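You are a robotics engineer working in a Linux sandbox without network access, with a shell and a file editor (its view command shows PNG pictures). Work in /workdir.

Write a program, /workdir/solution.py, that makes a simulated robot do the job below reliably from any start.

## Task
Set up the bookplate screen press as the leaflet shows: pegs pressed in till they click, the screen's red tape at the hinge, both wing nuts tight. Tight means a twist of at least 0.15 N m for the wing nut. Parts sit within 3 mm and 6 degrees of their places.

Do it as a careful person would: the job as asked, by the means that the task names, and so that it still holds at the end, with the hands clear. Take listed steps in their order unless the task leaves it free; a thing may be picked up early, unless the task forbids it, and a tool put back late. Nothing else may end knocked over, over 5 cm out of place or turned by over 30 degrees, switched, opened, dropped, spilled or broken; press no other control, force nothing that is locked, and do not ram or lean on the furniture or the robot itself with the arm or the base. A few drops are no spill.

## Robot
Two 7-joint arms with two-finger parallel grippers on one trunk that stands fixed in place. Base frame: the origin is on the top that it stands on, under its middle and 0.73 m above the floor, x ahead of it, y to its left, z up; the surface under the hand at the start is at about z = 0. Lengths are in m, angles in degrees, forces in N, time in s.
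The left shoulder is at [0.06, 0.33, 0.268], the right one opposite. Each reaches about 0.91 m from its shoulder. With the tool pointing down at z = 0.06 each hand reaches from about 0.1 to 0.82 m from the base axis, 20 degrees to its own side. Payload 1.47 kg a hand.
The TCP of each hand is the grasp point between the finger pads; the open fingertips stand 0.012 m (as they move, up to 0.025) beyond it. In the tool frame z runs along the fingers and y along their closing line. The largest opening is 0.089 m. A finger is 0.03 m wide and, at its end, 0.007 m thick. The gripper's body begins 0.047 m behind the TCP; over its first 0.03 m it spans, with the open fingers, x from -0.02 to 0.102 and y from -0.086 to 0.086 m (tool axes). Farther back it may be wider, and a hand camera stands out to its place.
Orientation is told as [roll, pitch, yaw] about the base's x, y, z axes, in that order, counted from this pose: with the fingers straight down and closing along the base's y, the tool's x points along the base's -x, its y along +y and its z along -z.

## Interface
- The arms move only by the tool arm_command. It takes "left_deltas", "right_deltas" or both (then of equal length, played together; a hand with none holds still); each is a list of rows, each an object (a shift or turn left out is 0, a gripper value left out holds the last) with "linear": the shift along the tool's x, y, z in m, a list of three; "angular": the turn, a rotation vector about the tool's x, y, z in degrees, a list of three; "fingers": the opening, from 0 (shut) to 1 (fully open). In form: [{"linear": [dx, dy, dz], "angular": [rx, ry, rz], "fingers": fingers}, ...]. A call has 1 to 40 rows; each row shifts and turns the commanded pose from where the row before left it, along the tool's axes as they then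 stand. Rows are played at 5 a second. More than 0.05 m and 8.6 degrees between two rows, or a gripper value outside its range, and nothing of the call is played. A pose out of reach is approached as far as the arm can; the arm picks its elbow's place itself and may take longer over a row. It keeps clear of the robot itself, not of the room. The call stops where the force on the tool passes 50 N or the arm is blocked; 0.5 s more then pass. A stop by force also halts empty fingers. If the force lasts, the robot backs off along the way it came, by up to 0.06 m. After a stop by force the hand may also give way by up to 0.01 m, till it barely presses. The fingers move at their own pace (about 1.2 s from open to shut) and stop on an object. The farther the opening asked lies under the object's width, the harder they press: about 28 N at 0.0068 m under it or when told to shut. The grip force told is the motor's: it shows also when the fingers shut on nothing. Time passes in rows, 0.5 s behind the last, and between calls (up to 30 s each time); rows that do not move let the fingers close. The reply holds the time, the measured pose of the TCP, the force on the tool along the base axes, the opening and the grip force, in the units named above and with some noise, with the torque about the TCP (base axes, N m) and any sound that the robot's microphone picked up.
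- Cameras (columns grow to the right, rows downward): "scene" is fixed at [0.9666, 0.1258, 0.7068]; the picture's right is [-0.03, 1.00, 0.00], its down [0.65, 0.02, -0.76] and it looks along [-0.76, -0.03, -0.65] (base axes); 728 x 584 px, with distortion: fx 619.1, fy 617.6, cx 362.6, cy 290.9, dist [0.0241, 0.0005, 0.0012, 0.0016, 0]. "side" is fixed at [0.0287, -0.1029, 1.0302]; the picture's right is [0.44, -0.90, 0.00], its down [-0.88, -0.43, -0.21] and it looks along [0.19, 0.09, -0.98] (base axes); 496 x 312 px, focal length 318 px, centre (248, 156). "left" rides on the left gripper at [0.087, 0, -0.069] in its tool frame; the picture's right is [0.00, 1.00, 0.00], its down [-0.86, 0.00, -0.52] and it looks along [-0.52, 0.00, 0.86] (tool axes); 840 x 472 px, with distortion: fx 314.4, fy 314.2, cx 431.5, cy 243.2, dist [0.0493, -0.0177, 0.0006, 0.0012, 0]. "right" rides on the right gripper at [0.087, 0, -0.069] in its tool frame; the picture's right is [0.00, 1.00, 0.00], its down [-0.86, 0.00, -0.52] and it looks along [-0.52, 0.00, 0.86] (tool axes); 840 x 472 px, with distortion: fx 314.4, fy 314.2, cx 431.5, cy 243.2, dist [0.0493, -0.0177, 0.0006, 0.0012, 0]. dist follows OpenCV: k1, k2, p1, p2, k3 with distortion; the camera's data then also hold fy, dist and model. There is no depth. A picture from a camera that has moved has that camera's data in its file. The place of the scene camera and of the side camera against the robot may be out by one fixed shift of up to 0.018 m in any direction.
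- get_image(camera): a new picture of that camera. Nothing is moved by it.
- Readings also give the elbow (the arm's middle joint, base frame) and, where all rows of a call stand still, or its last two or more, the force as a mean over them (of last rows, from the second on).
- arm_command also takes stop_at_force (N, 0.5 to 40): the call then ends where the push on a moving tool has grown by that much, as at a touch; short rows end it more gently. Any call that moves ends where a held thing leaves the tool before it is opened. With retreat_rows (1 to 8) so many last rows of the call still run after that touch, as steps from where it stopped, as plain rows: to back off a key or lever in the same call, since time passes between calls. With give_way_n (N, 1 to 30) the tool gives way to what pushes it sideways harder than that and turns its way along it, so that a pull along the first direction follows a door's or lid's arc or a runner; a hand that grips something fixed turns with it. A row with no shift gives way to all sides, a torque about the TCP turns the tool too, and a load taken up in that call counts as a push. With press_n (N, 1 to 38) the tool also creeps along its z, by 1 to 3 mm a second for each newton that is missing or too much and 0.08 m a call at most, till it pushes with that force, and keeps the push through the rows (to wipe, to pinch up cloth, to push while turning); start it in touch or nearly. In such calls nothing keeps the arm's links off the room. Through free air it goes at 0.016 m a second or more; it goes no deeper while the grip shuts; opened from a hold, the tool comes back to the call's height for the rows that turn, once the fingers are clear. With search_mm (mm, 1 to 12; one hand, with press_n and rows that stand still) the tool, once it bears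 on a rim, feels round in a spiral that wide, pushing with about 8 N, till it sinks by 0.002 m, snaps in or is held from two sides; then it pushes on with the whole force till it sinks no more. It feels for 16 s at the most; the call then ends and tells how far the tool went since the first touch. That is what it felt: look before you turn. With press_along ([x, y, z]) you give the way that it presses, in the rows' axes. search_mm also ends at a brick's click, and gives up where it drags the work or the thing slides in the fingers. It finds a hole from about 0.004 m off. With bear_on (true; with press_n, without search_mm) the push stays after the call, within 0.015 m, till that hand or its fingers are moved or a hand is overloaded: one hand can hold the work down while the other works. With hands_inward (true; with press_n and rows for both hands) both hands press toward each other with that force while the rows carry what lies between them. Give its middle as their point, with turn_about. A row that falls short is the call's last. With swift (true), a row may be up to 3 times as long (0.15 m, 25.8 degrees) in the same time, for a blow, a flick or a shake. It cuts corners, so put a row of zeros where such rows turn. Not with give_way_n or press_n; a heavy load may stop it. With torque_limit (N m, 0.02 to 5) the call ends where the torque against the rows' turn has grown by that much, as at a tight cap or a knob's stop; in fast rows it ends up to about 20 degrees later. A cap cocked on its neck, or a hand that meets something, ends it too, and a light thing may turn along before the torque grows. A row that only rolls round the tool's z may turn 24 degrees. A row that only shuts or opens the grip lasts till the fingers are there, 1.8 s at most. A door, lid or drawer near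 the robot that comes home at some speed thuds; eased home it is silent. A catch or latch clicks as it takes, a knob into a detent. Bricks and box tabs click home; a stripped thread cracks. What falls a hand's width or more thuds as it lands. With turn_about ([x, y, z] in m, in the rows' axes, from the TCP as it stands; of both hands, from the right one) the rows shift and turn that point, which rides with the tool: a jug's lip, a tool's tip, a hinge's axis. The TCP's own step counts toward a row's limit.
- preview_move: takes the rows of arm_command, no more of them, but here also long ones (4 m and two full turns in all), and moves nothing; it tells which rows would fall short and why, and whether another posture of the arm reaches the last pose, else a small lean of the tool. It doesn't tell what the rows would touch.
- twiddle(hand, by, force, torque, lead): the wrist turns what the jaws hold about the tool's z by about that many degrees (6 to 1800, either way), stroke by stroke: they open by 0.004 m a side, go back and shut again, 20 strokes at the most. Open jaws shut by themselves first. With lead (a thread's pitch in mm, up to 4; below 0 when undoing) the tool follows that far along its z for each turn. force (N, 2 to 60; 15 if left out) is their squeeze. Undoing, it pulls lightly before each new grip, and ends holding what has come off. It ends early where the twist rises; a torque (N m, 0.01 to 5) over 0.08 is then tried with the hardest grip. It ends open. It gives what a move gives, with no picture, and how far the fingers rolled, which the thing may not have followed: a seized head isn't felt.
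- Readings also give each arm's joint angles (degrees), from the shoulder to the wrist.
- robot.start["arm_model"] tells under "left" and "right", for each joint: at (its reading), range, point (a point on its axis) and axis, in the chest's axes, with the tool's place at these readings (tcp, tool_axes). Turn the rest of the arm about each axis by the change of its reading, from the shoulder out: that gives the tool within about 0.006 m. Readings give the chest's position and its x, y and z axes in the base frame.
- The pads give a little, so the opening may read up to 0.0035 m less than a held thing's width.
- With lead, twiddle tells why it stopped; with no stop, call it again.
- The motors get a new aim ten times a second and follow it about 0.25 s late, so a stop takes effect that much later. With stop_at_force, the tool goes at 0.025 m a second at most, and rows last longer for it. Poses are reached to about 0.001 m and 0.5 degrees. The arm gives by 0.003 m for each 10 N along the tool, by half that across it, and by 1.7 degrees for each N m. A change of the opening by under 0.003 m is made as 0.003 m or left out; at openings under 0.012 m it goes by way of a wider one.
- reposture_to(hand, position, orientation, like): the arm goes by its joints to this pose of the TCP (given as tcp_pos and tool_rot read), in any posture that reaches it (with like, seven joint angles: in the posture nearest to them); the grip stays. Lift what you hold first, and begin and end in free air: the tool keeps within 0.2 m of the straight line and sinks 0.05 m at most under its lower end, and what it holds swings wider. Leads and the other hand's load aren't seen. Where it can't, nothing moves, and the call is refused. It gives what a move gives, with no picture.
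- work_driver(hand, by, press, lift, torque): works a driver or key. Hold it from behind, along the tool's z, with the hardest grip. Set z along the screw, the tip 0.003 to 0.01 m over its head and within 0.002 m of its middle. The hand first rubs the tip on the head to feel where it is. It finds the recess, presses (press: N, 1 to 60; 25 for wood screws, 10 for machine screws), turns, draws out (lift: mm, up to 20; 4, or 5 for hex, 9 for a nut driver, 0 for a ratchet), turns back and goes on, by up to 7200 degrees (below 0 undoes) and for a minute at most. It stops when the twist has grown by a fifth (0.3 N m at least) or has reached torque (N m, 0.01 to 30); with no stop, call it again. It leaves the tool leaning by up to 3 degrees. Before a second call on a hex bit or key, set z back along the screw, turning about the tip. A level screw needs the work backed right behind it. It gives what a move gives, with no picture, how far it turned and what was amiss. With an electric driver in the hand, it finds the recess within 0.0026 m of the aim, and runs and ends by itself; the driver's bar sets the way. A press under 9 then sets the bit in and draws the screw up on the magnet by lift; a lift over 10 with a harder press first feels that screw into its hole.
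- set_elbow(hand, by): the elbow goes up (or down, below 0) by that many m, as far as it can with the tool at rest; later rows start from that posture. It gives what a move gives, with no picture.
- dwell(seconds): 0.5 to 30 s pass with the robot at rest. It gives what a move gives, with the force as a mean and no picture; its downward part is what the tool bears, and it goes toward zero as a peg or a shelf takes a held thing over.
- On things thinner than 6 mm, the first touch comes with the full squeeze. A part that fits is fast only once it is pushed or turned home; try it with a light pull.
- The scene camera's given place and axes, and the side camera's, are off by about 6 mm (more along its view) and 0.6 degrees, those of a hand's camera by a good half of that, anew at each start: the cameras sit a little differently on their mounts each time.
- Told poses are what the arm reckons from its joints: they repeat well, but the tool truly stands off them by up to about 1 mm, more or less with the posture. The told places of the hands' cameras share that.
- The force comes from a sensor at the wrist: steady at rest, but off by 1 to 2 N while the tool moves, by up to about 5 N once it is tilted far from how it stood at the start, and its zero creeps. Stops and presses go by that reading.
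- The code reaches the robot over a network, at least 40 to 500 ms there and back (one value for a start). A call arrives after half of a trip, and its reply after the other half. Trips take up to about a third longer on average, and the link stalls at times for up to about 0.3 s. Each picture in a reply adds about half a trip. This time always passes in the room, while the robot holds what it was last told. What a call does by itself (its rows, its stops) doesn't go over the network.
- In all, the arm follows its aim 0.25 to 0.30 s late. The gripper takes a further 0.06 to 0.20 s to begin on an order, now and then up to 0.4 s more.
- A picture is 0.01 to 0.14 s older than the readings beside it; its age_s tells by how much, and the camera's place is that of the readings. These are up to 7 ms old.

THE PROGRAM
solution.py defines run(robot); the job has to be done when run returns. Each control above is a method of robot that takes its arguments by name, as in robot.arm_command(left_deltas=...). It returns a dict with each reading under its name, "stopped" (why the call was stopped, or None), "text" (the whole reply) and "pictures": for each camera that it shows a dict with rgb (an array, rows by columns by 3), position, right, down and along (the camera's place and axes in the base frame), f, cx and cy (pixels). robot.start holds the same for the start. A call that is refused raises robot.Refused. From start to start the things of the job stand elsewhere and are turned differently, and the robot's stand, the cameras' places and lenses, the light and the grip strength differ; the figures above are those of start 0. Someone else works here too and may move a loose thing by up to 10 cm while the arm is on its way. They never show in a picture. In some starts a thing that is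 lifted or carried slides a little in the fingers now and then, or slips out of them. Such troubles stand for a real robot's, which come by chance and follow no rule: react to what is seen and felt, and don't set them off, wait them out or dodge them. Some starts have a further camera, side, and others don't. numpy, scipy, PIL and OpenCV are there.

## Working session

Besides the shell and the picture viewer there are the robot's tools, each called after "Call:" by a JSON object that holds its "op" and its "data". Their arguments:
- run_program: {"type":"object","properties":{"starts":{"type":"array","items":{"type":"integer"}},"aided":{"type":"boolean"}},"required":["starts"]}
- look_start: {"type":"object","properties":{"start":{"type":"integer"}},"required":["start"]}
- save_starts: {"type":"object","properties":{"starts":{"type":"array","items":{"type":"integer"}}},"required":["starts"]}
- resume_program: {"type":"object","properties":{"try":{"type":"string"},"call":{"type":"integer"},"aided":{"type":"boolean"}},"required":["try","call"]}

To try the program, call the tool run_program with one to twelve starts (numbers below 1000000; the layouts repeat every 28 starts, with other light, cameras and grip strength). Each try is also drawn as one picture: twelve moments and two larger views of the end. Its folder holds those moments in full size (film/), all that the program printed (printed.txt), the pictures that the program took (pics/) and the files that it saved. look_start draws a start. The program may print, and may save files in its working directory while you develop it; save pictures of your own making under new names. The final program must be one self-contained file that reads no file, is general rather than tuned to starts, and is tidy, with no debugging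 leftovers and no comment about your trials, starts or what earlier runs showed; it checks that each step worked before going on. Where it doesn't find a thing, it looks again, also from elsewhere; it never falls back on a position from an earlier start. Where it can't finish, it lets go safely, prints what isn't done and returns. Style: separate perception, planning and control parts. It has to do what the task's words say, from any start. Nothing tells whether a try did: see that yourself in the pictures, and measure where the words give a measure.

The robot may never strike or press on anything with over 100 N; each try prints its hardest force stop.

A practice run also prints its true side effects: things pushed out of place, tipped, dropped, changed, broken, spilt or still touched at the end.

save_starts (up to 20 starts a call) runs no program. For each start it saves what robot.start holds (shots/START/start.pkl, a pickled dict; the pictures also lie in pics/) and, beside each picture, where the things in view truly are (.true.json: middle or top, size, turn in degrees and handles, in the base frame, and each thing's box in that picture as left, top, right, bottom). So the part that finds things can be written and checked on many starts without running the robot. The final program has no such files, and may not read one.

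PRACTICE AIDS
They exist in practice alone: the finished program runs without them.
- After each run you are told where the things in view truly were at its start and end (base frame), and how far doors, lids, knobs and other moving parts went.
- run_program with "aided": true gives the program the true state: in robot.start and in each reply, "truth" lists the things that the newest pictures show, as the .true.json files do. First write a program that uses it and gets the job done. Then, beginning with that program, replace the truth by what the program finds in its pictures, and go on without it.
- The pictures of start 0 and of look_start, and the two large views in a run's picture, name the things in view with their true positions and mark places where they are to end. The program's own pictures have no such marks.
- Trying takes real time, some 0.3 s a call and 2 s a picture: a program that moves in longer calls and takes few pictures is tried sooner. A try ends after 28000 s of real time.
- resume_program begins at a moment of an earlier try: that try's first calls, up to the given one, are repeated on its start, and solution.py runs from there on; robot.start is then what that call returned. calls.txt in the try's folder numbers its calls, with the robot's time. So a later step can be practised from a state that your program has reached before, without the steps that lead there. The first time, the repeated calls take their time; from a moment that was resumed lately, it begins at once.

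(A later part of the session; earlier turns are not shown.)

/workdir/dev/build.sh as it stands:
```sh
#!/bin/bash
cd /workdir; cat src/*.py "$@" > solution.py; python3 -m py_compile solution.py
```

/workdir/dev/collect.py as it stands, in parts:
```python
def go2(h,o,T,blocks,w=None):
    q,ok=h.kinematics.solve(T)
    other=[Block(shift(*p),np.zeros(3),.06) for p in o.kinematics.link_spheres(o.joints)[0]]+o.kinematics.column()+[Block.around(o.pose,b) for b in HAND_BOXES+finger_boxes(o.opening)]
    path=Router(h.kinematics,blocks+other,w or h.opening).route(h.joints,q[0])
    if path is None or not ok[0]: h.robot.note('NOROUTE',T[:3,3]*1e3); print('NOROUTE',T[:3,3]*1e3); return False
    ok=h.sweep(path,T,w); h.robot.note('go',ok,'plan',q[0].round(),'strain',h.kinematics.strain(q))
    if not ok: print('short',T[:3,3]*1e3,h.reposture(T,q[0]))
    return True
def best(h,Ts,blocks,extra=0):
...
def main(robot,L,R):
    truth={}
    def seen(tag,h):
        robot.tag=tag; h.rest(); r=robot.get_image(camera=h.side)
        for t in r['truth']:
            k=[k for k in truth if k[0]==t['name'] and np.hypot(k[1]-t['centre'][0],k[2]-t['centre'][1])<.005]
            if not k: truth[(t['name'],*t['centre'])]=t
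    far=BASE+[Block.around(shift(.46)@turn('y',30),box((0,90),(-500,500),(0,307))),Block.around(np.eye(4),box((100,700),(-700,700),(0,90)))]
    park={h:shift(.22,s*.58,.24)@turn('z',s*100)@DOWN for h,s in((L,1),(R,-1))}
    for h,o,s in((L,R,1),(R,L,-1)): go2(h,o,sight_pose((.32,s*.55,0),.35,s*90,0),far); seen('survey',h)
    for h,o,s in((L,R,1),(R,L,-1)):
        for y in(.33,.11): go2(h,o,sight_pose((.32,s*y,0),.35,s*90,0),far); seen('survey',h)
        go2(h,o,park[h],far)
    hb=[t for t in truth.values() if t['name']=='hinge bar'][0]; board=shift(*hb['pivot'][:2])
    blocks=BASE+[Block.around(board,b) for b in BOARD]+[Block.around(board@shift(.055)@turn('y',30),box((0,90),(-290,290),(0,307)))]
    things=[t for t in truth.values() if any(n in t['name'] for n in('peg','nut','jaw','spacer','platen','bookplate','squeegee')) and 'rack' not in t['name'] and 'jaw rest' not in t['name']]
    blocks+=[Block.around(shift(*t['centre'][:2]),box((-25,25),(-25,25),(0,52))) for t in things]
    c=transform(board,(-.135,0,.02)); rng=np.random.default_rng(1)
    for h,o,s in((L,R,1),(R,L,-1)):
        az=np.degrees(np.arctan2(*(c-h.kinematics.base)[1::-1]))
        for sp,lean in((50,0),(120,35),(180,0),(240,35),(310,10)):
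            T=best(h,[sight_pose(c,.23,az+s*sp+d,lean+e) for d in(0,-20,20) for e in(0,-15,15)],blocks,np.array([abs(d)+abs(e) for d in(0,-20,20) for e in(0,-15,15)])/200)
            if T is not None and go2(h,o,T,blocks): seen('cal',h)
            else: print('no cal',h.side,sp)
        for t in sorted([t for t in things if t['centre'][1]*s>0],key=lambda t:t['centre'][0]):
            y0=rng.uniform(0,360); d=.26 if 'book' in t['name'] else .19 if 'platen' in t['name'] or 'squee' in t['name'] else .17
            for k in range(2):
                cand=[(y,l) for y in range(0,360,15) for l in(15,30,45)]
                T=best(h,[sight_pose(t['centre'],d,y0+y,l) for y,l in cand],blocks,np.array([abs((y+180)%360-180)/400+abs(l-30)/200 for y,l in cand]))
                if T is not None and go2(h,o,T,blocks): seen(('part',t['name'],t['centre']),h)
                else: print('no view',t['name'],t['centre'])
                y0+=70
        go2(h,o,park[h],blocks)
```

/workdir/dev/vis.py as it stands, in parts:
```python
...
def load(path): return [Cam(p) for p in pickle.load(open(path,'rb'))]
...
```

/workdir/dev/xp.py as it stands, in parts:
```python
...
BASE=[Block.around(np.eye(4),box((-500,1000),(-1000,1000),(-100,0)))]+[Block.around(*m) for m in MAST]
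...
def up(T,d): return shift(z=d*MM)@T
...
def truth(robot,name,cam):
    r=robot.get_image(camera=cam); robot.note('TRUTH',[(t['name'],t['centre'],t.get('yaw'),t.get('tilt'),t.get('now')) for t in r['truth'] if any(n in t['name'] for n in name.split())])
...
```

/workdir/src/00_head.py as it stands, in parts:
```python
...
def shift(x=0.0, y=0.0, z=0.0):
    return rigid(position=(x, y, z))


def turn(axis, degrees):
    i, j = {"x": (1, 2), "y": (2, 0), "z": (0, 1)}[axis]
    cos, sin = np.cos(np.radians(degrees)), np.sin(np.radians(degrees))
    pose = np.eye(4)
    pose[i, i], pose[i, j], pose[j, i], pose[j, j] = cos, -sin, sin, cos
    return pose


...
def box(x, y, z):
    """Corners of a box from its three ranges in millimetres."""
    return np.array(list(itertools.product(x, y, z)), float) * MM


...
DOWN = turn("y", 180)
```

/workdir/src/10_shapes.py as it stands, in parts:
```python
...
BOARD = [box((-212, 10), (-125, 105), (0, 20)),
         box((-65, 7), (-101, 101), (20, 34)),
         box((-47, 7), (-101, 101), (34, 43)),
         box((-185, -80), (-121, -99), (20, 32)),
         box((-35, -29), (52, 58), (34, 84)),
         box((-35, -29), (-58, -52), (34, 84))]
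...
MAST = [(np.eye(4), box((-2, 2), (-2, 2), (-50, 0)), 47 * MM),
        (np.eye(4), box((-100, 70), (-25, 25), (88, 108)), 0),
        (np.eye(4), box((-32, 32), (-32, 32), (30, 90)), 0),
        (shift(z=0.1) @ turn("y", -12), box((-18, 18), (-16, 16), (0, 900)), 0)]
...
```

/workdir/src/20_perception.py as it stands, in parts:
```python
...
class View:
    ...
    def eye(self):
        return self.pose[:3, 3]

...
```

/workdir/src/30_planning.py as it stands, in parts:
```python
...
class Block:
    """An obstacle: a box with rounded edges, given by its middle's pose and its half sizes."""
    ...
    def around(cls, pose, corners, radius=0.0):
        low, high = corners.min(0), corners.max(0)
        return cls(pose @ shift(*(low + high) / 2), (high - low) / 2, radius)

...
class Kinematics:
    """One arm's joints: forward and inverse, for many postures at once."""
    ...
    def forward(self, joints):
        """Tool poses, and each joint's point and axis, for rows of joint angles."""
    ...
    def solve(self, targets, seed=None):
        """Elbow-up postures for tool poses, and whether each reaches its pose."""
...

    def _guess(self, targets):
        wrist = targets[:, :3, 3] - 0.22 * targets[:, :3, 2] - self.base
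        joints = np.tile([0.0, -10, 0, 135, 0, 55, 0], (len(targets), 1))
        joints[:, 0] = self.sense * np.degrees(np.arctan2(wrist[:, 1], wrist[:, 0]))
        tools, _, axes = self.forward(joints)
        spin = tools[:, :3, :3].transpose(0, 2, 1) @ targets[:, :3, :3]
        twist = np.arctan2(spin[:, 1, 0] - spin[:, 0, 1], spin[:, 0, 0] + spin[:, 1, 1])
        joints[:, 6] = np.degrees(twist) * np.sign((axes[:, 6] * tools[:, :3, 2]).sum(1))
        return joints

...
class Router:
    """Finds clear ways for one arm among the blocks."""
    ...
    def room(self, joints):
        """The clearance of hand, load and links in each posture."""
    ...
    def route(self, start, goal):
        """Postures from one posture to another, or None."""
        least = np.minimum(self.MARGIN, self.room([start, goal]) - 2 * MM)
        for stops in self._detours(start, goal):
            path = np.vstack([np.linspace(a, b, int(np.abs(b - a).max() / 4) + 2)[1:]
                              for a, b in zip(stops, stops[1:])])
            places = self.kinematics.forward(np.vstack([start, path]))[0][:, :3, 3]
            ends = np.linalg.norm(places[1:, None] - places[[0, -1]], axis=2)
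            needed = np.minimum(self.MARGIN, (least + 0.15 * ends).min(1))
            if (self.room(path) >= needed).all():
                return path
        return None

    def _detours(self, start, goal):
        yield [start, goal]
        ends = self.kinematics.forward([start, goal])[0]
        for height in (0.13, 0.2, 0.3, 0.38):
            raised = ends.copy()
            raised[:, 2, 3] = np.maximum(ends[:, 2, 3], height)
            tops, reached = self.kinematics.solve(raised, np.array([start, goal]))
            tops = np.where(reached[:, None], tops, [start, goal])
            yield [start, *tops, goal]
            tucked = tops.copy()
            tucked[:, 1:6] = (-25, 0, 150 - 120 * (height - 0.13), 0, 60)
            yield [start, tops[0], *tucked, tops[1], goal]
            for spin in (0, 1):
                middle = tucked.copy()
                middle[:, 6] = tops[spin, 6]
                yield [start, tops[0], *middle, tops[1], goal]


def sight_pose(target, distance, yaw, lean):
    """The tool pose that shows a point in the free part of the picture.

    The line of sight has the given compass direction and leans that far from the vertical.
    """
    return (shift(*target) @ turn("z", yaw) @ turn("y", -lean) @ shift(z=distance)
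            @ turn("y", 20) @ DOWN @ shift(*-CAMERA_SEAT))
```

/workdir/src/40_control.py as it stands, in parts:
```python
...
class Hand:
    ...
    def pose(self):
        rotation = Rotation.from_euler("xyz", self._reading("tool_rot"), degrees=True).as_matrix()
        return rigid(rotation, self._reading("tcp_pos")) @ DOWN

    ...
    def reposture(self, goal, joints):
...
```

View /tmp/a.png

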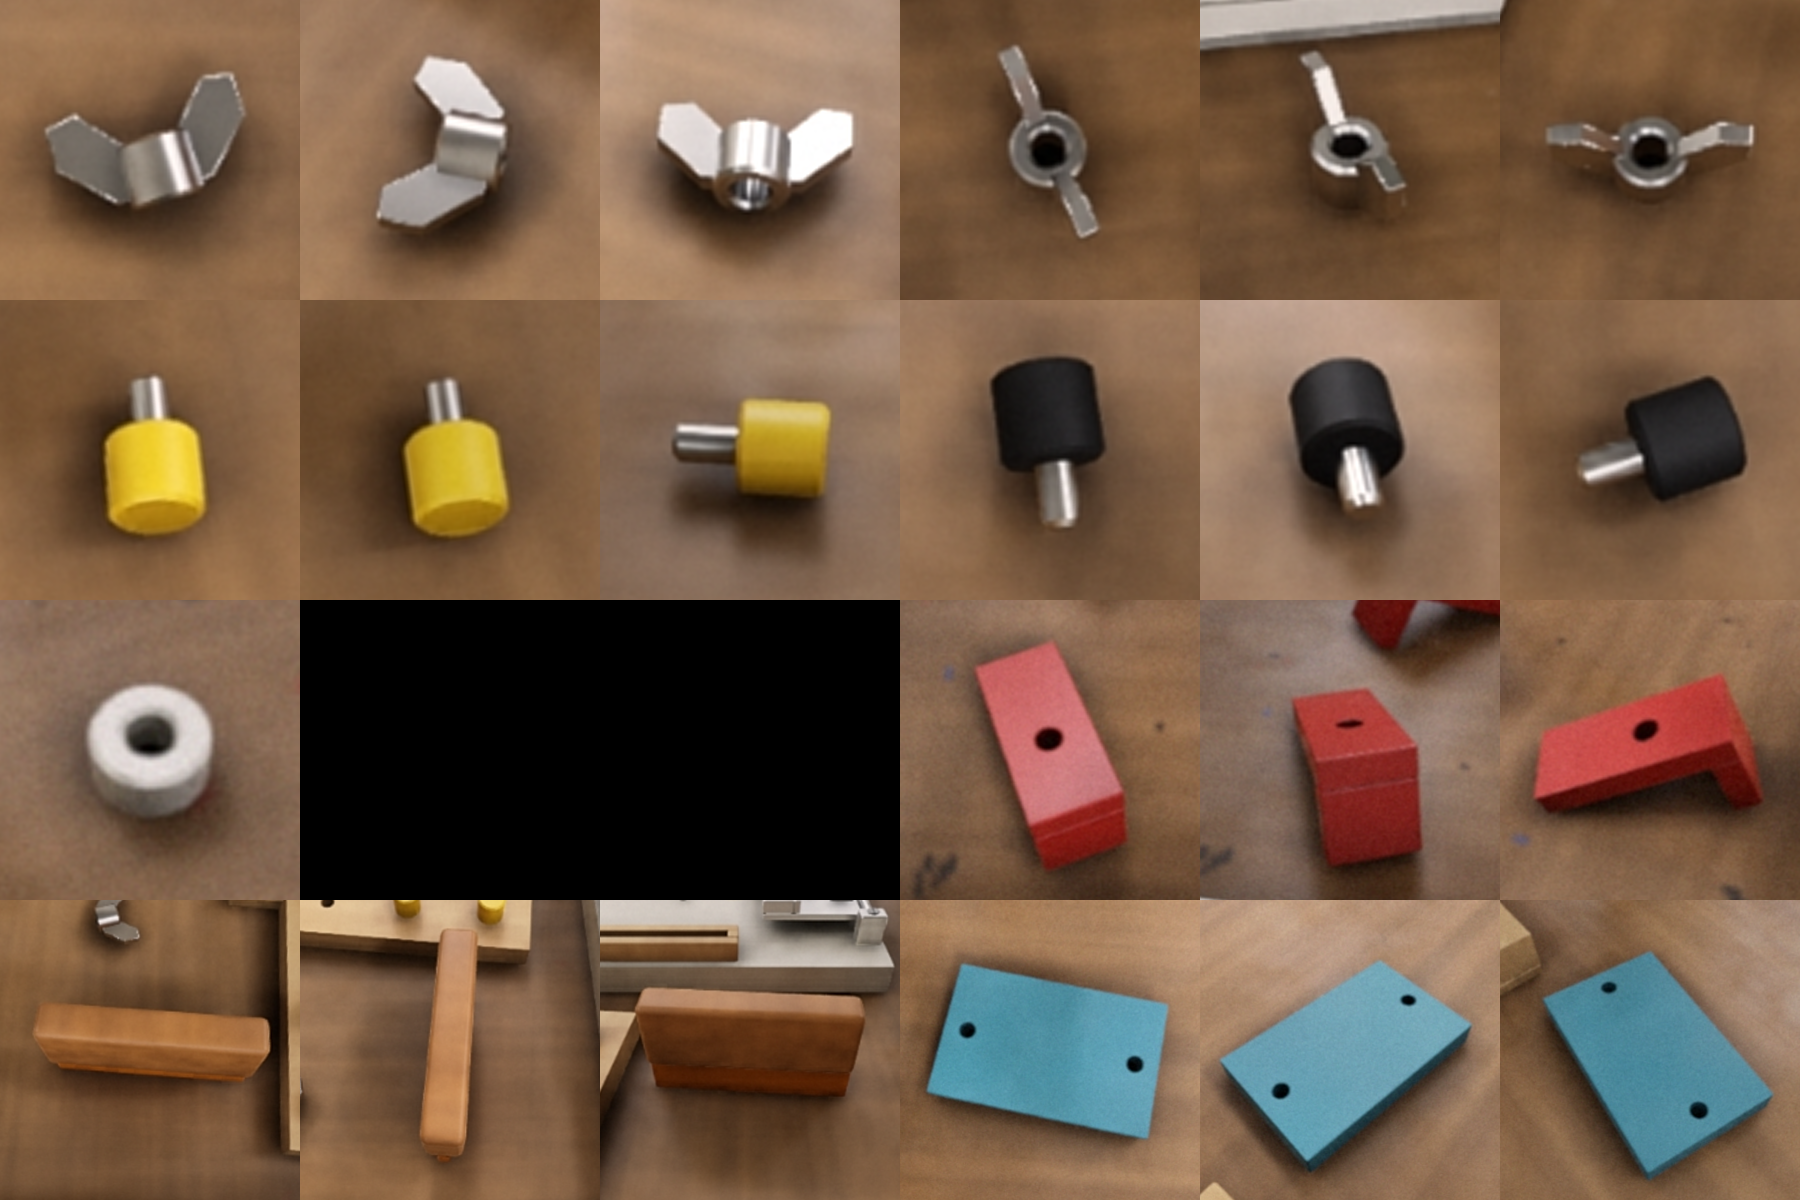

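```bash
cd /workdir; python3 - <<'E'
import re
s=open('dev/collect.py').read()
a=s.index("    far=BASE"); b=s.index("    things=[")
s=s[:a]+'''    wall=lambda x,y:Block.around(shift(x,y),box((0,600),(-400,0),(0,900)))
    low=Block.around(np.eye(4),box((100,700),(-700,700),(0,90)))
    far=BASE+[Block.around(shift(.46)@turn('y',30),box((0,90),(-500,500),(0,307))),low,wall(.37,min(-.42,R.pose[1,3]-.14))]
    park={h:shift(.2,s*.52,.26)@turn('z',s*100)@DOWN for h,s in((L,1),(R,-1))}
    for h,o,s in sorted(((L,R,1),(R,L,-1)),key=lambda k:k[0].pose[1,3]*k[2]):
        go2(h,o,park[h],far); q=h.kinematics.solve(park[h])[0][0]
        if np.abs(q-h.joints).max()>15: h.reposture(park[h],q)
    for h,o,s in((L,R,1),(R,L,-1)): go2(h,o,sight_pose((.3,s*.1,0),.35,s*90,0),far); seen('survey',h)
    hb=[t for t in truth.values() if t['name']=='hinge bar'][0]; board=shift(*hb['pivot'][:2])
    blocks=BASE+[Block.around(board,b) for b in BOARD]+[Block.around(board@shift(.055)@turn('y',30),box((0,90),(-290,290),(0,307))),wall(board[0,3]-.04,board[1,3]-.6),Block.around(board,box((270,600),(-900,900),(0,900)))]
    for h,o,s in((L,R,1),(R,L,-1)):
        end=.5+s*board[1,3]
        for y in np.linspace(.1,end,int(np.ceil((end-.1)/.21))+1)[1:]:
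            if go2(h,o,sight_pose((.28,s*y,0),.35,s*90,0),blocks+[low]): seen('survey',h)
        go2(h,o,park[h],blocks+[low])
'''+s[b:]
s=s.replace("    if not ok: print('short',T[:3,3]*1e3,h.reposture(T,q[0]))\n","    assert not h.reply['stopped'],h.reply['stopped']\n    if not ok: print('short',T[:3,3]*1e3,h.reposture(T,q[0]))\n")
open('dev/collect.py','w').write(s)
E
dev/build.sh dev/rec.py dev/xp.py dev/collect.py
```

```text
(no output)
```

Call:
{"op": "run_program", "data": {"starts": [41,48,34,38], "aided": true}}

```text
start 41: the program ran to its end; ended at 165 s after 77 calls; force stops 0; side effects: none; picture: runs/015_start41/film.png
truly, at the start (base frame, m): teal platen middle [0.09, 0.466, 0.006], turned 151.0 degrees; bookplate screen middle [0.347, 0.432, 0.01], turned -79.0 degrees; red clamp jaw middle [0.232, 0.57, 0.005], turned -11.0 degrees; white spacer middle [0.528, -0.147, 0.005], turned 118.0 degrees; red clamp jaw middle [0.295, 0.614, 0.005], turned -156.0 degrees; white spacer middle [0.411, -0.124, 0.005], turned -1.0 degrees; small squeegee middle [0.493, -0.136, 0.01], turned -54.0 degrees; yellow register peg middle [0.273, -0.019, 0.016], turned -98.0 degrees; yellow register peg middle [0.266, -0.062, 0.016], turned -98.0 degrees; yellow register peg middle [0.26, -0.106, 0.016], turned -98.0 degrees; black rest peg middle [0.114, 0.03, 0.008], turned 8.0 degrees; black rest peg middle [0.072, -0.043, 0.008], turned 83.0 degrees; wing nut middle [0.41, 0.003, 0.007], turned 46.0 degrees; wing nut middle [0.421, -0.066, 0.007], turned -161.0 degrees; hinge bar middle [0.377, 0.18, 0.034], turned to -0.0 degrees (shut 0.0, open 70.0); leaflet middle [0.569, 0.16, 0.133], turned -89.0 degrees
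truly, at the end (base frame, m): teal platen middle [0.09, 0.466, 0.006], turned 151.0 degrees; bookplate screen middle [0.347, 0.432, 0.01], turned -79.0 degrees; red clamp jaw middle [0.232, 0.57, 0.005], turned -11.0 degrees; white spacer middle [0.528, -0.147, 0.005], turned 118.0 degrees; red clamp jaw middle [0.295, 0.614, 0.005], turned -156.0 degrees; white spacer middle [0.411, -0.124, 0.005], turned -1.0 degrees; small squeegee middle [0.493, -0.136, 0.01], turned -54.0 degrees; yellow register peg middle [0.273, -0.019, 0.016], turned -98.0 degrees; yellow register peg middle [0.266, -0.062, 0.016], turned -98.0 degrees; yellow register peg middle [0.26, -0.106, 0.016], turned -98.0 degrees; black rest peg middle [0.114, 0.03, 0.008], turned 8.0 degrees; black rest peg middle [0.072, -0.043, 0.008], turned 83.0 degrees; wing nut middle [0.41, 0.003, 0.007], turned 46.0 degrees; wing nut middle [0.421, -0.066, 0.007], turned -161.0 degrees; jaw rest middle [0.207, 0.4, 0.013], turned -90.0 degrees; screen press board middle [0.306, 0.17, 0.02], turned -90.0 degrees
truly, parts that move: hinge bar turns from 0 (shut) to 70 (open) degrees: -0 at the start, -0 to -0 on the way, -0 at the end
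NOROUTE [ 200. -520.  260.]
NOROUTE [ 300.  -158.2  255.4]
NOROUTE [ 280.  -268.2  255.4]
NOROUTE [327.5 197.4 155.4]
no cal right 50
NOROUTE [253.8 203.9 164.3]
no cal right 120
NOROUTE [263.9 160.5 165.8]
no cal right 180
NOROUTE [301.8 183.9 164.3]
no cal right 240
NOROUTE [256.5 210.  163.4]
no cal right 310
NOROUTE [ 89.2 -75.4  95.9]
no view black rest peg [0.072, -0.043, 0.008]
NOROUTE [ 86.3 -76.7  95.9]
no view black rest peg [0.072, -0.043, 0.008]
NOROUTE [249.3 -99.2 110.4]
no view yellow register peg [0.26, -0.106, 0.016]
NOROUTE [ 249.9 -113.7  110.4]
no view yellow register peg [0.26, -0.106, 0.016]
NOROUTE [253.9 -65.9 110.4]
no view yellow register peg [0.266, -0.062, 0.016]
NOROUTE [265.5 -74.7 110.4]
no view yellow register peg [0.266, -0.062, 0.016]
NOROUTE [285.5 -16.8 110.4]
no view yellow register peg [0.273, -0.019, 0.016]
NOROUTE [284.9 -14.7 110.4]
no view yellow register peg [0.273, -0.019, 0.016]
NOROUTE [ 411.3 -136.7   99.4]
no view white spacer [0.411, -0.124, 0.005]
NOROUTE [ 423.  -128.1   99.4]
no view white spacer [0.411, -0.124, 0.005]
NOROUTE [409.9 -72.1 101.4]
no view wing nut [0.421, -0.066, 0.007]
NOROUTE [419.6 -78.6 101.4]
no view wing nut [0.421, -0.066, 0.007]
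NOROUTE [ 499.2 -161.6  118.6]
no view small squeegee [0.493, -0.136, 0.01]
NOROUTE [ 474.4 -161.4  117.2]
no view small squeegee [0.493, -0.136, 0.01]
NOROUTE [ 524.6 -158.7   99.4]
no view white spacer [0.528, -0.147, 0.005]
NOROUTE [ 523.6 -158.4   99.4]
no view white spacer [0.528, -0.147, 0.005]

start 48: the program ran to its end; ended at 223 s after 127 calls; force stops 0; side effects: none; picture: runs/015_start48/film.png
truly, at the start (base frame, m): teal platen middle [0.189, 0.564, 0.006], turned 148.0 degrees; bookplate screen middle [0.403, 0.384, 0.01], turned -83.0 degrees; red clamp jaw middle [0.256, 0.379, 0.02], turned -54.0 degrees; white spacer middle [0.352, -0.246, 0.005], turned 140.0 degrees; red clamp jaw middle [0.498, 0.103, 0.005], turned -12.0 degrees; white spacer middle [0.533, -0.261, 0.005], turned 107.0 degrees; small squeegee middle [0.374, -0.111, 0.026], turned -124.0 degrees; yellow register peg middle [0.253, -0.061, 0.016], turned -90.0 degrees; yellow register peg middle [0.253, -0.105, 0.016], turned -90.0 degrees; yellow register peg middle [0.276, -0.266, 0.007], turned -145.0 degrees; black rest peg middle [0.207, -0.083, 0.016], turned -90.0 degrees; black rest peg middle [0.207, -0.127, 0.016], turned -90.0 degrees; wing nut middle [0.466, -0.085, 0.007], turned -49.0 degrees; wing nut middle [0.478, -0.212, 0.007], turned -110.0 degrees; hinge bar middle [0.427, 0.13, 0.034], turned to -0.0 degrees (shut 0.0, open 70.0); screen press board middle [0.356, 0.12, 0.02], turned -90.0 degrees
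truly, at the end (base frame, m): teal platen middle [0.189, 0.564, 0.006], turned 148.0 degrees; bookplate screen middle [0.403, 0.384, 0.01], turned -83.0 degrees; red clamp jaw middle [0.256, 0.379, 0.02], turned -54.0 degrees; red clamp jaw middle [0.498, 0.103, 0.005], turned -12.0 degrees; white spacer middle [0.533, -0.261, 0.005], turned 107.0 degrees; small squeegee middle [0.374, -0.111, 0.026], turned -124.0 degrees; yellow register peg middle [0.253, -0.061, 0.016], turned -90.0 degrees; yellow register peg middle [0.253, -0.105, 0.016], turned -90.0 degrees; yellow register peg middle [0.276, -0.266, 0.007], turned -145.0 degrees; black rest peg middle [0.207, -0.083, 0.016], turned -90.0 degrees; black rest peg middle [0.207, -0.127, 0.016], turned -90.0 degrees; wing nut middle [0.466, -0.085, 0.007], turned -49.0 degrees; wing nut middle [0.478, -0.212, 0.007], turned -110.0 degrees; jaw rest middle [0.243, 0.377, 0.013], turned -84.0 degrees; peg rack middle [0.245, -0.129, 0.011], turned -90.0 degrees; leaflet middle [0.629, 0.13, 0.133], turned -90.0 degrees
truly, parts that move: hinge bar turns from 0 (shut) to 70 (open) degrees: -0 at the start, -0 to -0 on the way, -0 at the end
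NOROUTE [ 200. -520.  260.]
NOROUTE [ 300.  -158.2  255.4]
NOROUTE [379.2 140.4 155.4]
no cal right 50
NOROUTE [306.8 155.9 164.3]
no cal right 120
NOROUTE [311.5 111.6 165.8]
no cal right 180
NOROUTE [352.  130.2 164.3]
no cal right 240
NOROUTE [310.3 161.7 163.4]
no cal right 310
NOROUTE [ 200. -520.  260.]

start 34: the program ran to its end; ended at 257 s after 146 calls; force stops 0; side effects: none; picture: runs/015_start34/film.png
truly, at the start (base frame, m): teal platen middle [0.088, 0.19, 0.006], turned -83.0 degrees; bookplate screen middle [0.418, 0.102, 0.01], turned -99.0 degrees; red clamp jaw middle [0.161, -0.001, 0.005], turned 147.0 degrees; white spacer middle [0.259, -0.578, 0.005], turned -134.0 degrees; red clamp jaw middle [0.276, 0.119, 0.008], turned -66.0 degrees; white spacer middle [0.15, -0.133, 0.005], turned -167.0 degrees; small squeegee middle [0.422, -0.477, 0.026], turned 141.0 degrees; yellow register peg middle [0.28, -0.338, 0.016], turned -85.0 degrees; yellow register peg middle [0.399, -0.378, 0.007], turned -52.0 degrees; yellow register peg middle [0.287, -0.425, 0.016], turned -85.0 degrees; black rest peg middle [0.236, -0.363, 0.016], turned -85.0 degrees; black rest peg middle [0.239, -0.407, 0.016], turned -85.0 degrees; wing nut middle [0.449, -0.367, 0.007], turned -1.0 degrees; wing nut middle [0.53, -0.432, 0.007], turned -1.0 degrees; hinge bar middle [0.427, -0.17, 0.034], turned to -0.0 degrees (shut 0.0, open 70.0); screen press board middle [0.356, -0.18, 0.02], turned -90.0 degrees
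truly, at the end (base frame, m): teal platen middle [0.088, 0.19, 0.006], turned -83.0 degrees; bookplate screen middle [0.418, 0.102, 0.01], turned -99.0 degrees; red clamp jaw middle [0.161, -0.001, 0.005], turned 147.0 degrees; white spacer middle [0.259, -0.578, 0.005], turned -134.0 degrees; red clamp jaw middle [0.276, 0.119, 0.008], turned -66.0 degrees; white spacer middle [0.15, -0.133, 0.005], turned -167.0 degrees; small squeegee middle [0.422, -0.477, 0.026], turned 141.0 degrees; yellow register peg middle [0.28, -0.338, 0.016], turned -85.0 degrees; yellow register peg middle [0.399, -0.378, 0.007], turned -52.0 degrees; yellow register peg middle [0.287, -0.425, 0.016], turned -85.0 degrees; black rest peg middle [0.236, -0.363, 0.016], turned -85.0 degrees; black rest peg middle [0.239, -0.407, 0.016], turned -85.0 degrees; wing nut middle [0.449, -0.367, 0.007], turned -1.0 degrees; wing nut middle [0.53, -0.432, 0.007], turned -1.0 degrees; peg rack middle [0.277, -0.406, 0.011], turned -85.0 degrees; screen press board middle [0.356, -0.18, 0.02], turned -90.0 degrees
truly, parts that move: hinge bar turns from 0 (shut) to 70 (open) degrees: -0 at the start, -0 to -0 on the way, -0 at the end

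start 38: the program ran to its end; ended at 134 s after 63 calls; force stops 0; side effects: none; picture: runs/015_start38/film.png
truly, at the start (base frame, m): teal platen middle [0.196, 0.561, 0.006], turned -146.0 degrees; bookplate screen middle [0.367, 0.444, 0.01], turned -89.0 degrees; red clamp jaw middle [0.13, 0.422, 0.005], turned -25.0 degrees; white spacer middle [0.255, -0.192, 0.005], turned 132.0 degrees; red clamp jaw middle [0.15, 0.25, 0.005], turned 165.0 degrees; white spacer middle [0.361, -0.123, 0.005], turned -159.0 degrees; small squeegee middle [0.305, -0.252, 0.026], turned -8.0 degrees; yellow register peg middle [0.281, -0.01, 0.007], turned 76.0 degrees; yellow register peg middle [0.299, -0.066, 0.007], turned 9.0 degrees; yellow register peg middle [0.289, -0.107, 0.007], turned 62.0 degrees; black rest peg middle [0.114, -0.042, 0.016], turned -86.0 degrees; black rest peg middle [0.117, -0.086, 0.016], turned -86.0 degrees; wing nut middle [0.403, -0.02, 0.007], turned 67.0 degrees; wing nut middle [0.466, -0.09, 0.007], turned -98.0 degrees; hinge bar middle [0.377, 0.18, 0.034], turned to -0.0 degrees (shut 0.0, open 70.0); screen press board middle [0.306, 0.17, 0.02], turned -90.0 degrees
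truly, at the end (base frame, m): teal platen middle [0.196, 0.561, 0.006], turned -146.0 degrees; bookplate screen middle [0.367, 0.444, 0.01], turned -89.0 degrees; red clamp jaw middle [0.13, 0.422, 0.005], turned -25.0 degrees; white spacer middle [0.255, -0.192, 0.005], turned 132.0 degrees; red clamp jaw middle [0.15, 0.25, 0.005], turned 165.0 degrees; white spacer middle [0.361, -0.123, 0.005], turned -159.0 degrees; small squeegee middle [0.305, -0.252, 0.026], turned -8.0 degrees; yellow register peg middle [0.281, -0.01, 0.007], turned 76.0 degrees; yellow register peg middle [0.299, -0.066, 0.007], turned 9.0 degrees; yellow register peg middle [0.289, -0.107, 0.007], turned 62.0 degrees; black rest peg middle [0.114, -0.042, 0.016], turned -86.0 degrees; black rest peg middle [0.117, -0.086, 0.016], turned -86.0 degrees; wing nut middle [0.403, -0.02, 0.007], turned 67.0 degrees; wing nut middle [0.466, -0.09, 0.007], turned -98.0 degrees; jaw rest middle [0.207, 0.4, 0.013], turned -90.0 degrees; screen press board middle [0.306, 0.17, 0.02], turned -90.0 degrees
truly, parts that move: hinge bar turns from 0 (shut) to 70 (open) degrees: -0 at the start, -0 to -0 on the way, -0 at the end
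NOROUTE [ 200. -520.  260.]
NOROUTE [ 300.  -158.2  255.4]
NOROUTE [ 280.  -268.2  255.4]
NOROUTE [327.5 197.4 155.4]
no cal right 50
NOROUTE [253.8 203.8 164.3]
no cal right 120
NOROUTE [263.9 160.5 165.8]
no cal right 180
NOROUTE [301.8 183.9 164.3]
no cal right 240
NOROUTE [256.5 210.  163.4]
no cal right 310
NOROUTE [102.3 -37.1 110.4]
no view black rest peg [0.114, -0.042, 0.016]
NOROUTE [126.2 -41.5 110.4]
no view black rest peg [0.114, -0.042, 0.016]
NOROUTE [129.2 -85.5 110.4]
no view black rest peg [0.117, -0.086, 0.016]
NOROUTE [107.7 -94.5 110.4]
no view black rest peg [0.117, -0.086, 0.016]
NOROUTE [ 252.3 -180.1   99.4]
no view white spacer [0.255, -0.192, 0.005]
NOROUTE [ 291.4 -196.5   92.9]
no view white spacer [0.255, -0.192, 0.005]
NOROUTE [270.3  -3.2 101.4]
no view yellow register peg [0.281, -0.01, 0.007]
NOROUTE [270.9 -17.7 101.4]
no view yellow register peg [0.281, -0.01, 0.007]
NOROUTE [ 276.9 -110.9  101.4]
no view yellow register peg [0.289, -0.107, 0.007]
NOROUTE [ 288.5 -119.7  101.4]
no view yellow register peg [0.289, -0.107, 0.007]
NOROUTE [311.5 -63.8 101.4]
no view yellow register peg [0.299, -0.066, 0.007]
NOROUTE [310.9 -61.7 101.4]
no view yellow register peg [0.299, -0.066, 0.007]
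NOROUTE [ 305.1 -254.7  137.7]
no view small squeegee [0.305, -0.252, 0.026]
NOROUTE [ 331.2 -269.5  133.2]
no view small squeegee [0.305, -0.252, 0.026]
NOROUTE [ 348.7 -126.    99.4]
no view white spacer [0.361, -0.123, 0.005]
NOROUTE [ 359.6 -135.6   99.4]
no view white spacer [0.361, -0.123, 0.005]
NOROUTE [396.9  -8.9 101.4]
no view wing nut [0.403, -0.02, 0.007]
NOROUTE [390.5 -21.9 101.4]
no view wing nut [0.403, -0.02, 0.007]
NOROUTE [ 447.  -121.4   94.9]
no view wing nut [0.466, -0.09, 0.007]
NOROUTE [454.6 -85.6 101.4]
no view wing nut [0.466, -0.09, 0.007]
```

```bash
cd /workdir; cat > dev/lib.py <<'E'
import glob,sys,pickle
sys.path.insert(0,'/workdir/dev')
for f in sorted(glob.glob('/workdir/src/*.py')): exec(compile(open(f).read(),f,'exec'))
np.set_printoptions(precision=1,suppress=True,linewidth=200)
def start(s): return pickle.load(open(f'/workdir/shots/{s}/start.pkl','rb'))
E
python3 - <<'E'
exec(open('dev/lib.py').read())
for s in range(28):
    st=start(s); print(s,*[(np.array(st[h+'_tcp_pos'])*1e3).round() for h in('left','right')],*[np.array(st[h+'_joint angles']).round().astype(int) for h in('left','right')])
print(st['arm_model']['right']['range'])
st=start(13)
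K=Kinematics(st,'right'); q0=np.array(st['right_joint angles'])
T=shift(.2,-.52,.26)@turn('z',-100)@DOWN; q=K.solve(T)[0][0]; print(q)
wall=lambda x,y:Block.around(shift(x,y),box((0,600),(-400,0),(0,900)))
for nm,b in dict(mast=[Block.around(*m) for m in MAST],leaf=[Block.around(shift(.46)@turn('y',30),box((0,90),(-500,500),(0,307)))],wall=[wall(.37,-.42)]).items():
    print(nm,Router(K,b,.089).room(np.linspace(q0,q,12))*1e3)
E
```

```text
0 [426. 180. 280.] [ 373. -120.  311.] [  39  -16  -15  125   -4   71 -154] [  50  -21  -14  123   -5   77 -142]
1 [384.  79. 344.] [ 484. -313.  275.] [  40  -14   -2  112    0   81 -142] [  73  -24  -61  119  -22   74 -160]
2 [398. 238. 273.] [382. -83. 346.] [  80  -43  -49  132  -32   81 -135] [  46  -14   -8  112   -2   82 -141]
3 [383. 258. 291.] [389. -42. 330.] [  80  -50  -47  131  -34   88 -134] [  36   -8    4  109    0   79 -139]
4 [458. -63. 222.] [  69. -731.  258.] [  37   18    9   96   -3   67 -133] [-85 -14  -3 127  -1  67  92]
5 [376. 108. 338.] [ 402. -229.  278.] [  61  -20  -21  117   -7   81 -138] [  77  -38  -47  130  -27   79 -138]
6 [462. -31. 302.] [  68. -730.  261.] [  31   12   13   90   -3   78 -136] [-88 -14  -1 126   0  68  92]
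7 [384. 259. 305.] [ 374. -117.  345.] [  36  -31  -19  131  -10   79 -158] [  61  -21  -22  117   -8   83 -138]
8 [380. 263. 291.] [516. -71. 348.] [  73  -46  -44  132  -30   85 -138] [   5   11   28   85   -5   85 -147]
9 [411. 211. 315.] [ 421. -192.  266.] [  38  -22  -16  124   -6   78 -156] [  81  -29  -50  127  -23   74 -139]
10 [428. 175. 249.] [380. -94. 302.] [  39  -15  -15  128   -4   66 -154] [  49  -16  -11  121   -3   75 -141]
11 [387.  63. 297.] [ 560. -307.  248.] [  40  -11   -1  117    0   74 -141] [ 110  -40  -88  105  -40   80 -148]
12 [386.  62. 279.] [ 399. -235.  318.] [  46  -11   -6  120   -1   71 -140] [  76  -39  -44  125  -26   86 -139]
13 [436. 272. 281.] [ 448. -115.  284.] [  73  -34  -52  126  -27   78 -147] [  37   -7   -8  115   -1   72 -150]
14 [380. 265. 300.] [456. -76. 257.] [  65  -42  -39  132  -25   84 -143] [  29   -1    4  113    0   68 -147]
15 [463.  -9. 308.] [ 439. -467.  267.] [  25   10   17   93   -3   78 -138] [-75 -22  48 125  18  72 145]
16 [484. 378. 273.] [380. -93. 303.] [  74   62 -115  115   53   98  130] [  50  -16  -12  121   -3   75 -141]
17 [335. 203. 352.] [ 437. -153.  266.] [  57  -37  -22  127  -13   89 -140] [  83  -19  -52  122  -16   71 -141]
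18 [380.  93. 338.] [ 516. -369.  269.] [  43  -16   -5  115   -2   81 -142] [-90 -20  76 114  21  73 159]
19 [402. 230. 291.] [389. -41. 334.] [  76  -38  -46  128  -26   81 -139] [  37   -8    4  108    0   80 -139]
20 [428. 177. 248.] [ 430. -174.  246.] [  38  -15  -15  129   -4   66 -154] [  83  -24  -53  128  -20   69 -140]
21 [463.  -2. 335.] [  68. -730.  278.] [  31    9    9   89   -1   82 -140] [-87 -15  -2 124   0  71  92]
22 [505. 358. 282.] [493. -88. 307.] [  72   63 -114  110   56  101  133] [  15    3   15  100   -1   77 -150]
23 [390.  38. 289.] [ 415. -337.  311.] [  32   -7    8  115    1   72 -139] [  61  -39  -46  125  -27   85 -155]
24 [460. -55. 259.] [ 446. -460.  279.] [  40   16    5   92   -1   72 -135] [-77 -23  50 122  18  74 146]
25 [436. 154. 269.] [ 431. -169.  245.] [  40  -12  -13  122   -3   69 -152] [  83  -23  -53  127  -20   68 -140]
26 [391. 247. 325.] [ 435. -160.  254.] [  35  -28  -16  126   -8   81 -158] [  83  -21  -52  125  -18   69 -141]
27 [435. 322. 260.] [503. -17. 292.] [  47  -26  -40  130  -17   71 -164] [  17   13   21   91   -5   77 -141]
[[-175.0, 175.0], [-116.0, 118.0], [-175.0, 175.0], [-3.0, 181.0], [-175.0, 175.0], [-95.0, 178.0], [-175.0, 175.0]]
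[ -53.6  -50.2    0.   151.2    0.    79.  -133.6]
mast [50. 50. 50. 50. 50. 50. 50. 50. 50. 50. 50. 50.]
leaf [50. 50. 50. 50. 50. 50. 50. 50. 50. 50. 50. 50.]
wall [ 50.   50.   50.   50.    6.3 -18.5 -55.9 -35.5 -21.1  13.   49.3  50. ]
```

```bash
cd /workdir; python3 - <<'E'
s=open('src/30_planning.py').read()
a=s.index("    def _detours"); b=s.index("def sight_pose")
s=s[:a]+'''    def _detours(self, start, goal):
        """Ways to try: straight, over the top, and with the hand drawn in toward the arm's foot."""
        yield [start, goal]
        ends = self.kinematics.forward([start, goal])[0]
        for height in (0.13, 0.2, 0.28, 0.36):
            raised = ends.copy()
            raised[:, 2, 3] = np.maximum(ends[:, 2, 3], height)
            tops, reached = self.kinematics.solve(raised, np.array([start, goal]))
            tops = np.where(reached[:, None], tops, [start, goal])
            yield [start, *tops, goal]
            for radius in (0.3, 0.21):
                near = shift(*self.kinematics.base[:2]) @ shift(radius, 0, height) @ DOWN
                tucked = tops.copy()
                tucked[:, 1:6] = self.kinematics.solve(near)[0][0, 1:6]
                tucked[:, 0] = self.kinematics.bearing(raised[:, :3, 3])
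                for spins in (tops[:, 6], tops[0, 6], tops[1, 6]):
                    tucked[:, 6] = spins
                    yield [start, tops[0], *tucked, tops[1], goal]


'''+s[b:]
s=s.replace('''        wrist = targets[:, :3, 3] - 0.22 * targets[:, :3, 2] - self.base
        joints = np.tile([0.0, -10, 0, 135, 0, 55, 0], (len(targets), 1))
        joints[:, 0] = self.sense * np.degrees(np.arctan2(wrist[:, 1], wrist[:, 0]))
''','''        joints = np.tile([0.0, -10, 0, 135, 0, 55, 0], (len(targets), 1))
        joints[:, 0] = self.bearing(targets[:, :3, 3] - 0.22 * targets[:, :3, 2])
''').replace('''    def _guess(self, targets):''','''    def bearing(self, points):
        """The angle of the first joint that faces each point."""
        away = points - self.base
        return self.sense * np.degrees(np.arctan2(away[..., 1], away[..., 0]))

    def _guess(self, targets):''')
open('src/30_planning.py','w').write(s)
E
cat > /tmp/t.py <<'E'
exec(open('dev/lib.py').read())
import time
wall=lambda x,y:Block.around(shift(x,y),box((0,600),(-400,0),(0,900)))
for s in range(28):
    st=start(s); out=[]
    for side,sg in(('left',1),('right',-1)):
        K=Kinematics(st,side); q0=np.array(st[side+'_joint angles']); t=time.time()
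        T=shift(.2,sg*.52,.26)@turn('z',sg*100)@DOWN; q=K.solve(T)[0][0]
        b=[Block.around(*m) for m in MAST]+[Block.around(shift(.46)@turn('y',30),box((0,90),(-500,500),(0,307))),wall(.37,min(-.42,st['right_tcp_pos'][1]-.14)),Block.around(np.eye(4),box((100,700),(-700,700),(0,90)))]
        p=Router(K,b,.089).route(q0,q); out+=[None if p is None else len(p),round(time.time()-t,2)]
    print(s,out,end='; ')
E
python3 /tmp/t.py; sed -i "s/; print('NOROUTE',T\[:3,3\]\*1e3); return False/; return False/; s/else: print('no view',t\['name'\],t\['centre'\])/else: print('nv',end=' ')/" dev/collect.py; dev/build.sh dev/rec.py dev/xp.py dev/collect.py
```

```text
0 [24, 0.01, 43, 0.08]; 1 [24, 0.01, 40, 0.08]; 2 [34, 0.01, 47, 0.08]; 3 [34, 0.01, 49, 0.08]; 4 [23, 0.01, 57, 0.02]; 5 [29, 0.01, 42, 0.08]; 6 [22, 0.01, 57, 0.02]; 7 [23, 0.01, 45, 0.08]; 8 [32, 0.01, 52, 0.08]; 9 [23, 0.01, 42, 0.08]; 10 [24, 0.01, 45, 0.08]; 11 [24, 0.01, None, 0.44]; 12 [25, 0.01, 42, 0.08]; 13 [32, 0.01, 44, 0.07]; 14 [30, 0.01, 46, 0.08]; 15 [20, 0.01, 95, 0.07]; 16 [83, 0.54, 45, 0.08]; 17 [28, 0.01, 43, 0.08]; 18 [25, 0.01, 104, 0.17]; 19 [33, 0.01, 49, 0.08]; 20 [24, 0.01, 43, 0.08]; 21 [22, 0.01, 57, 0.02]; 22 [67, 0.02, 48, 0.08]; 23 [22, 0.01, 38, 0.07]; 24 [24, 0.01, 96, 0.09]; 25 [24, 0.01, 43, 0.08]; 26 [23, 0.01, 43, 0.08]; 27 [26, 0.01, 52, 0.08]; 
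```

```bash
cd /workdir; python3 - <<'E'
s=open('src/30_planning.py').read()
s=s.replace('''        least = np.minimum(self.MARGIN''','''        start = self.kinematics.upright(start)
        least = np.minimum(self.MARGIN''')
s=s.replace('''    def bearing(self''','''    def upright(self, joints):
        """The posture that holds the tool at the same pose with the elbow straight up."""
        (posture,), (reached,) = self.solve(self.forward(joints)[0])
        posture[6] += 360 * np.round((joints[6] - posture[6]) / 360)
        return posture if reached else joints

    def bearing(self''')
open('src/30_planning.py','w').write(s)
E
python3 /tmp/t.py;  dev/build.sh dev/rec.py dev/xp.py dev/collect.py
```

```text
0 [19, 0.01, 43, 0.08]; 1 [23, 0.01, 36, 0.07]; 2 [18, 0.01, 47, 0.08]; 3 [17, 0.01, 49, 0.08]; 4 [25, 0.01, 57, 0.02]; 5 [23, 0.01, 37, 0.07]; 6 [24, 0.01, 57, 0.02]; 7 [17, 0.01, 45, 0.07]; 8 [17, 0.01, 52, 0.08]; 9 [19, 0.01, 39, 0.07]; 10 [20, 0.01, 45, 0.08]; 11 [24, 0.01, 40, 0.07]; 12 [24, 0.01, 38, 0.07]; 13 [16, 0.01, 44, 0.07]; 14 [17, 0.01, 46, 0.08]; 15 [24, 0.01, 94, 0.1]; 16 [77, 0.02, 45, 0.08]; 17 [20, 0.01, 41, 0.07]; 18 [23, 0.01, 101, 0.17]; 19 [18, 0.01, 49, 0.08]; 20 [20, 0.01, 40, 0.07]; 21 [24, 0.01, 57, 0.02]; 22 [78, 0.02, 48, 0.07]; 23 [24, 0.01, 34, 0.06]; 24 [25, 0.01, 94, 0.1]; 25 [20, 0.01, 40, 0.07]; 26 [17, 0.01, 41, 0.07]; 27 [14, 0.01, 52, 0.08]; 
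```

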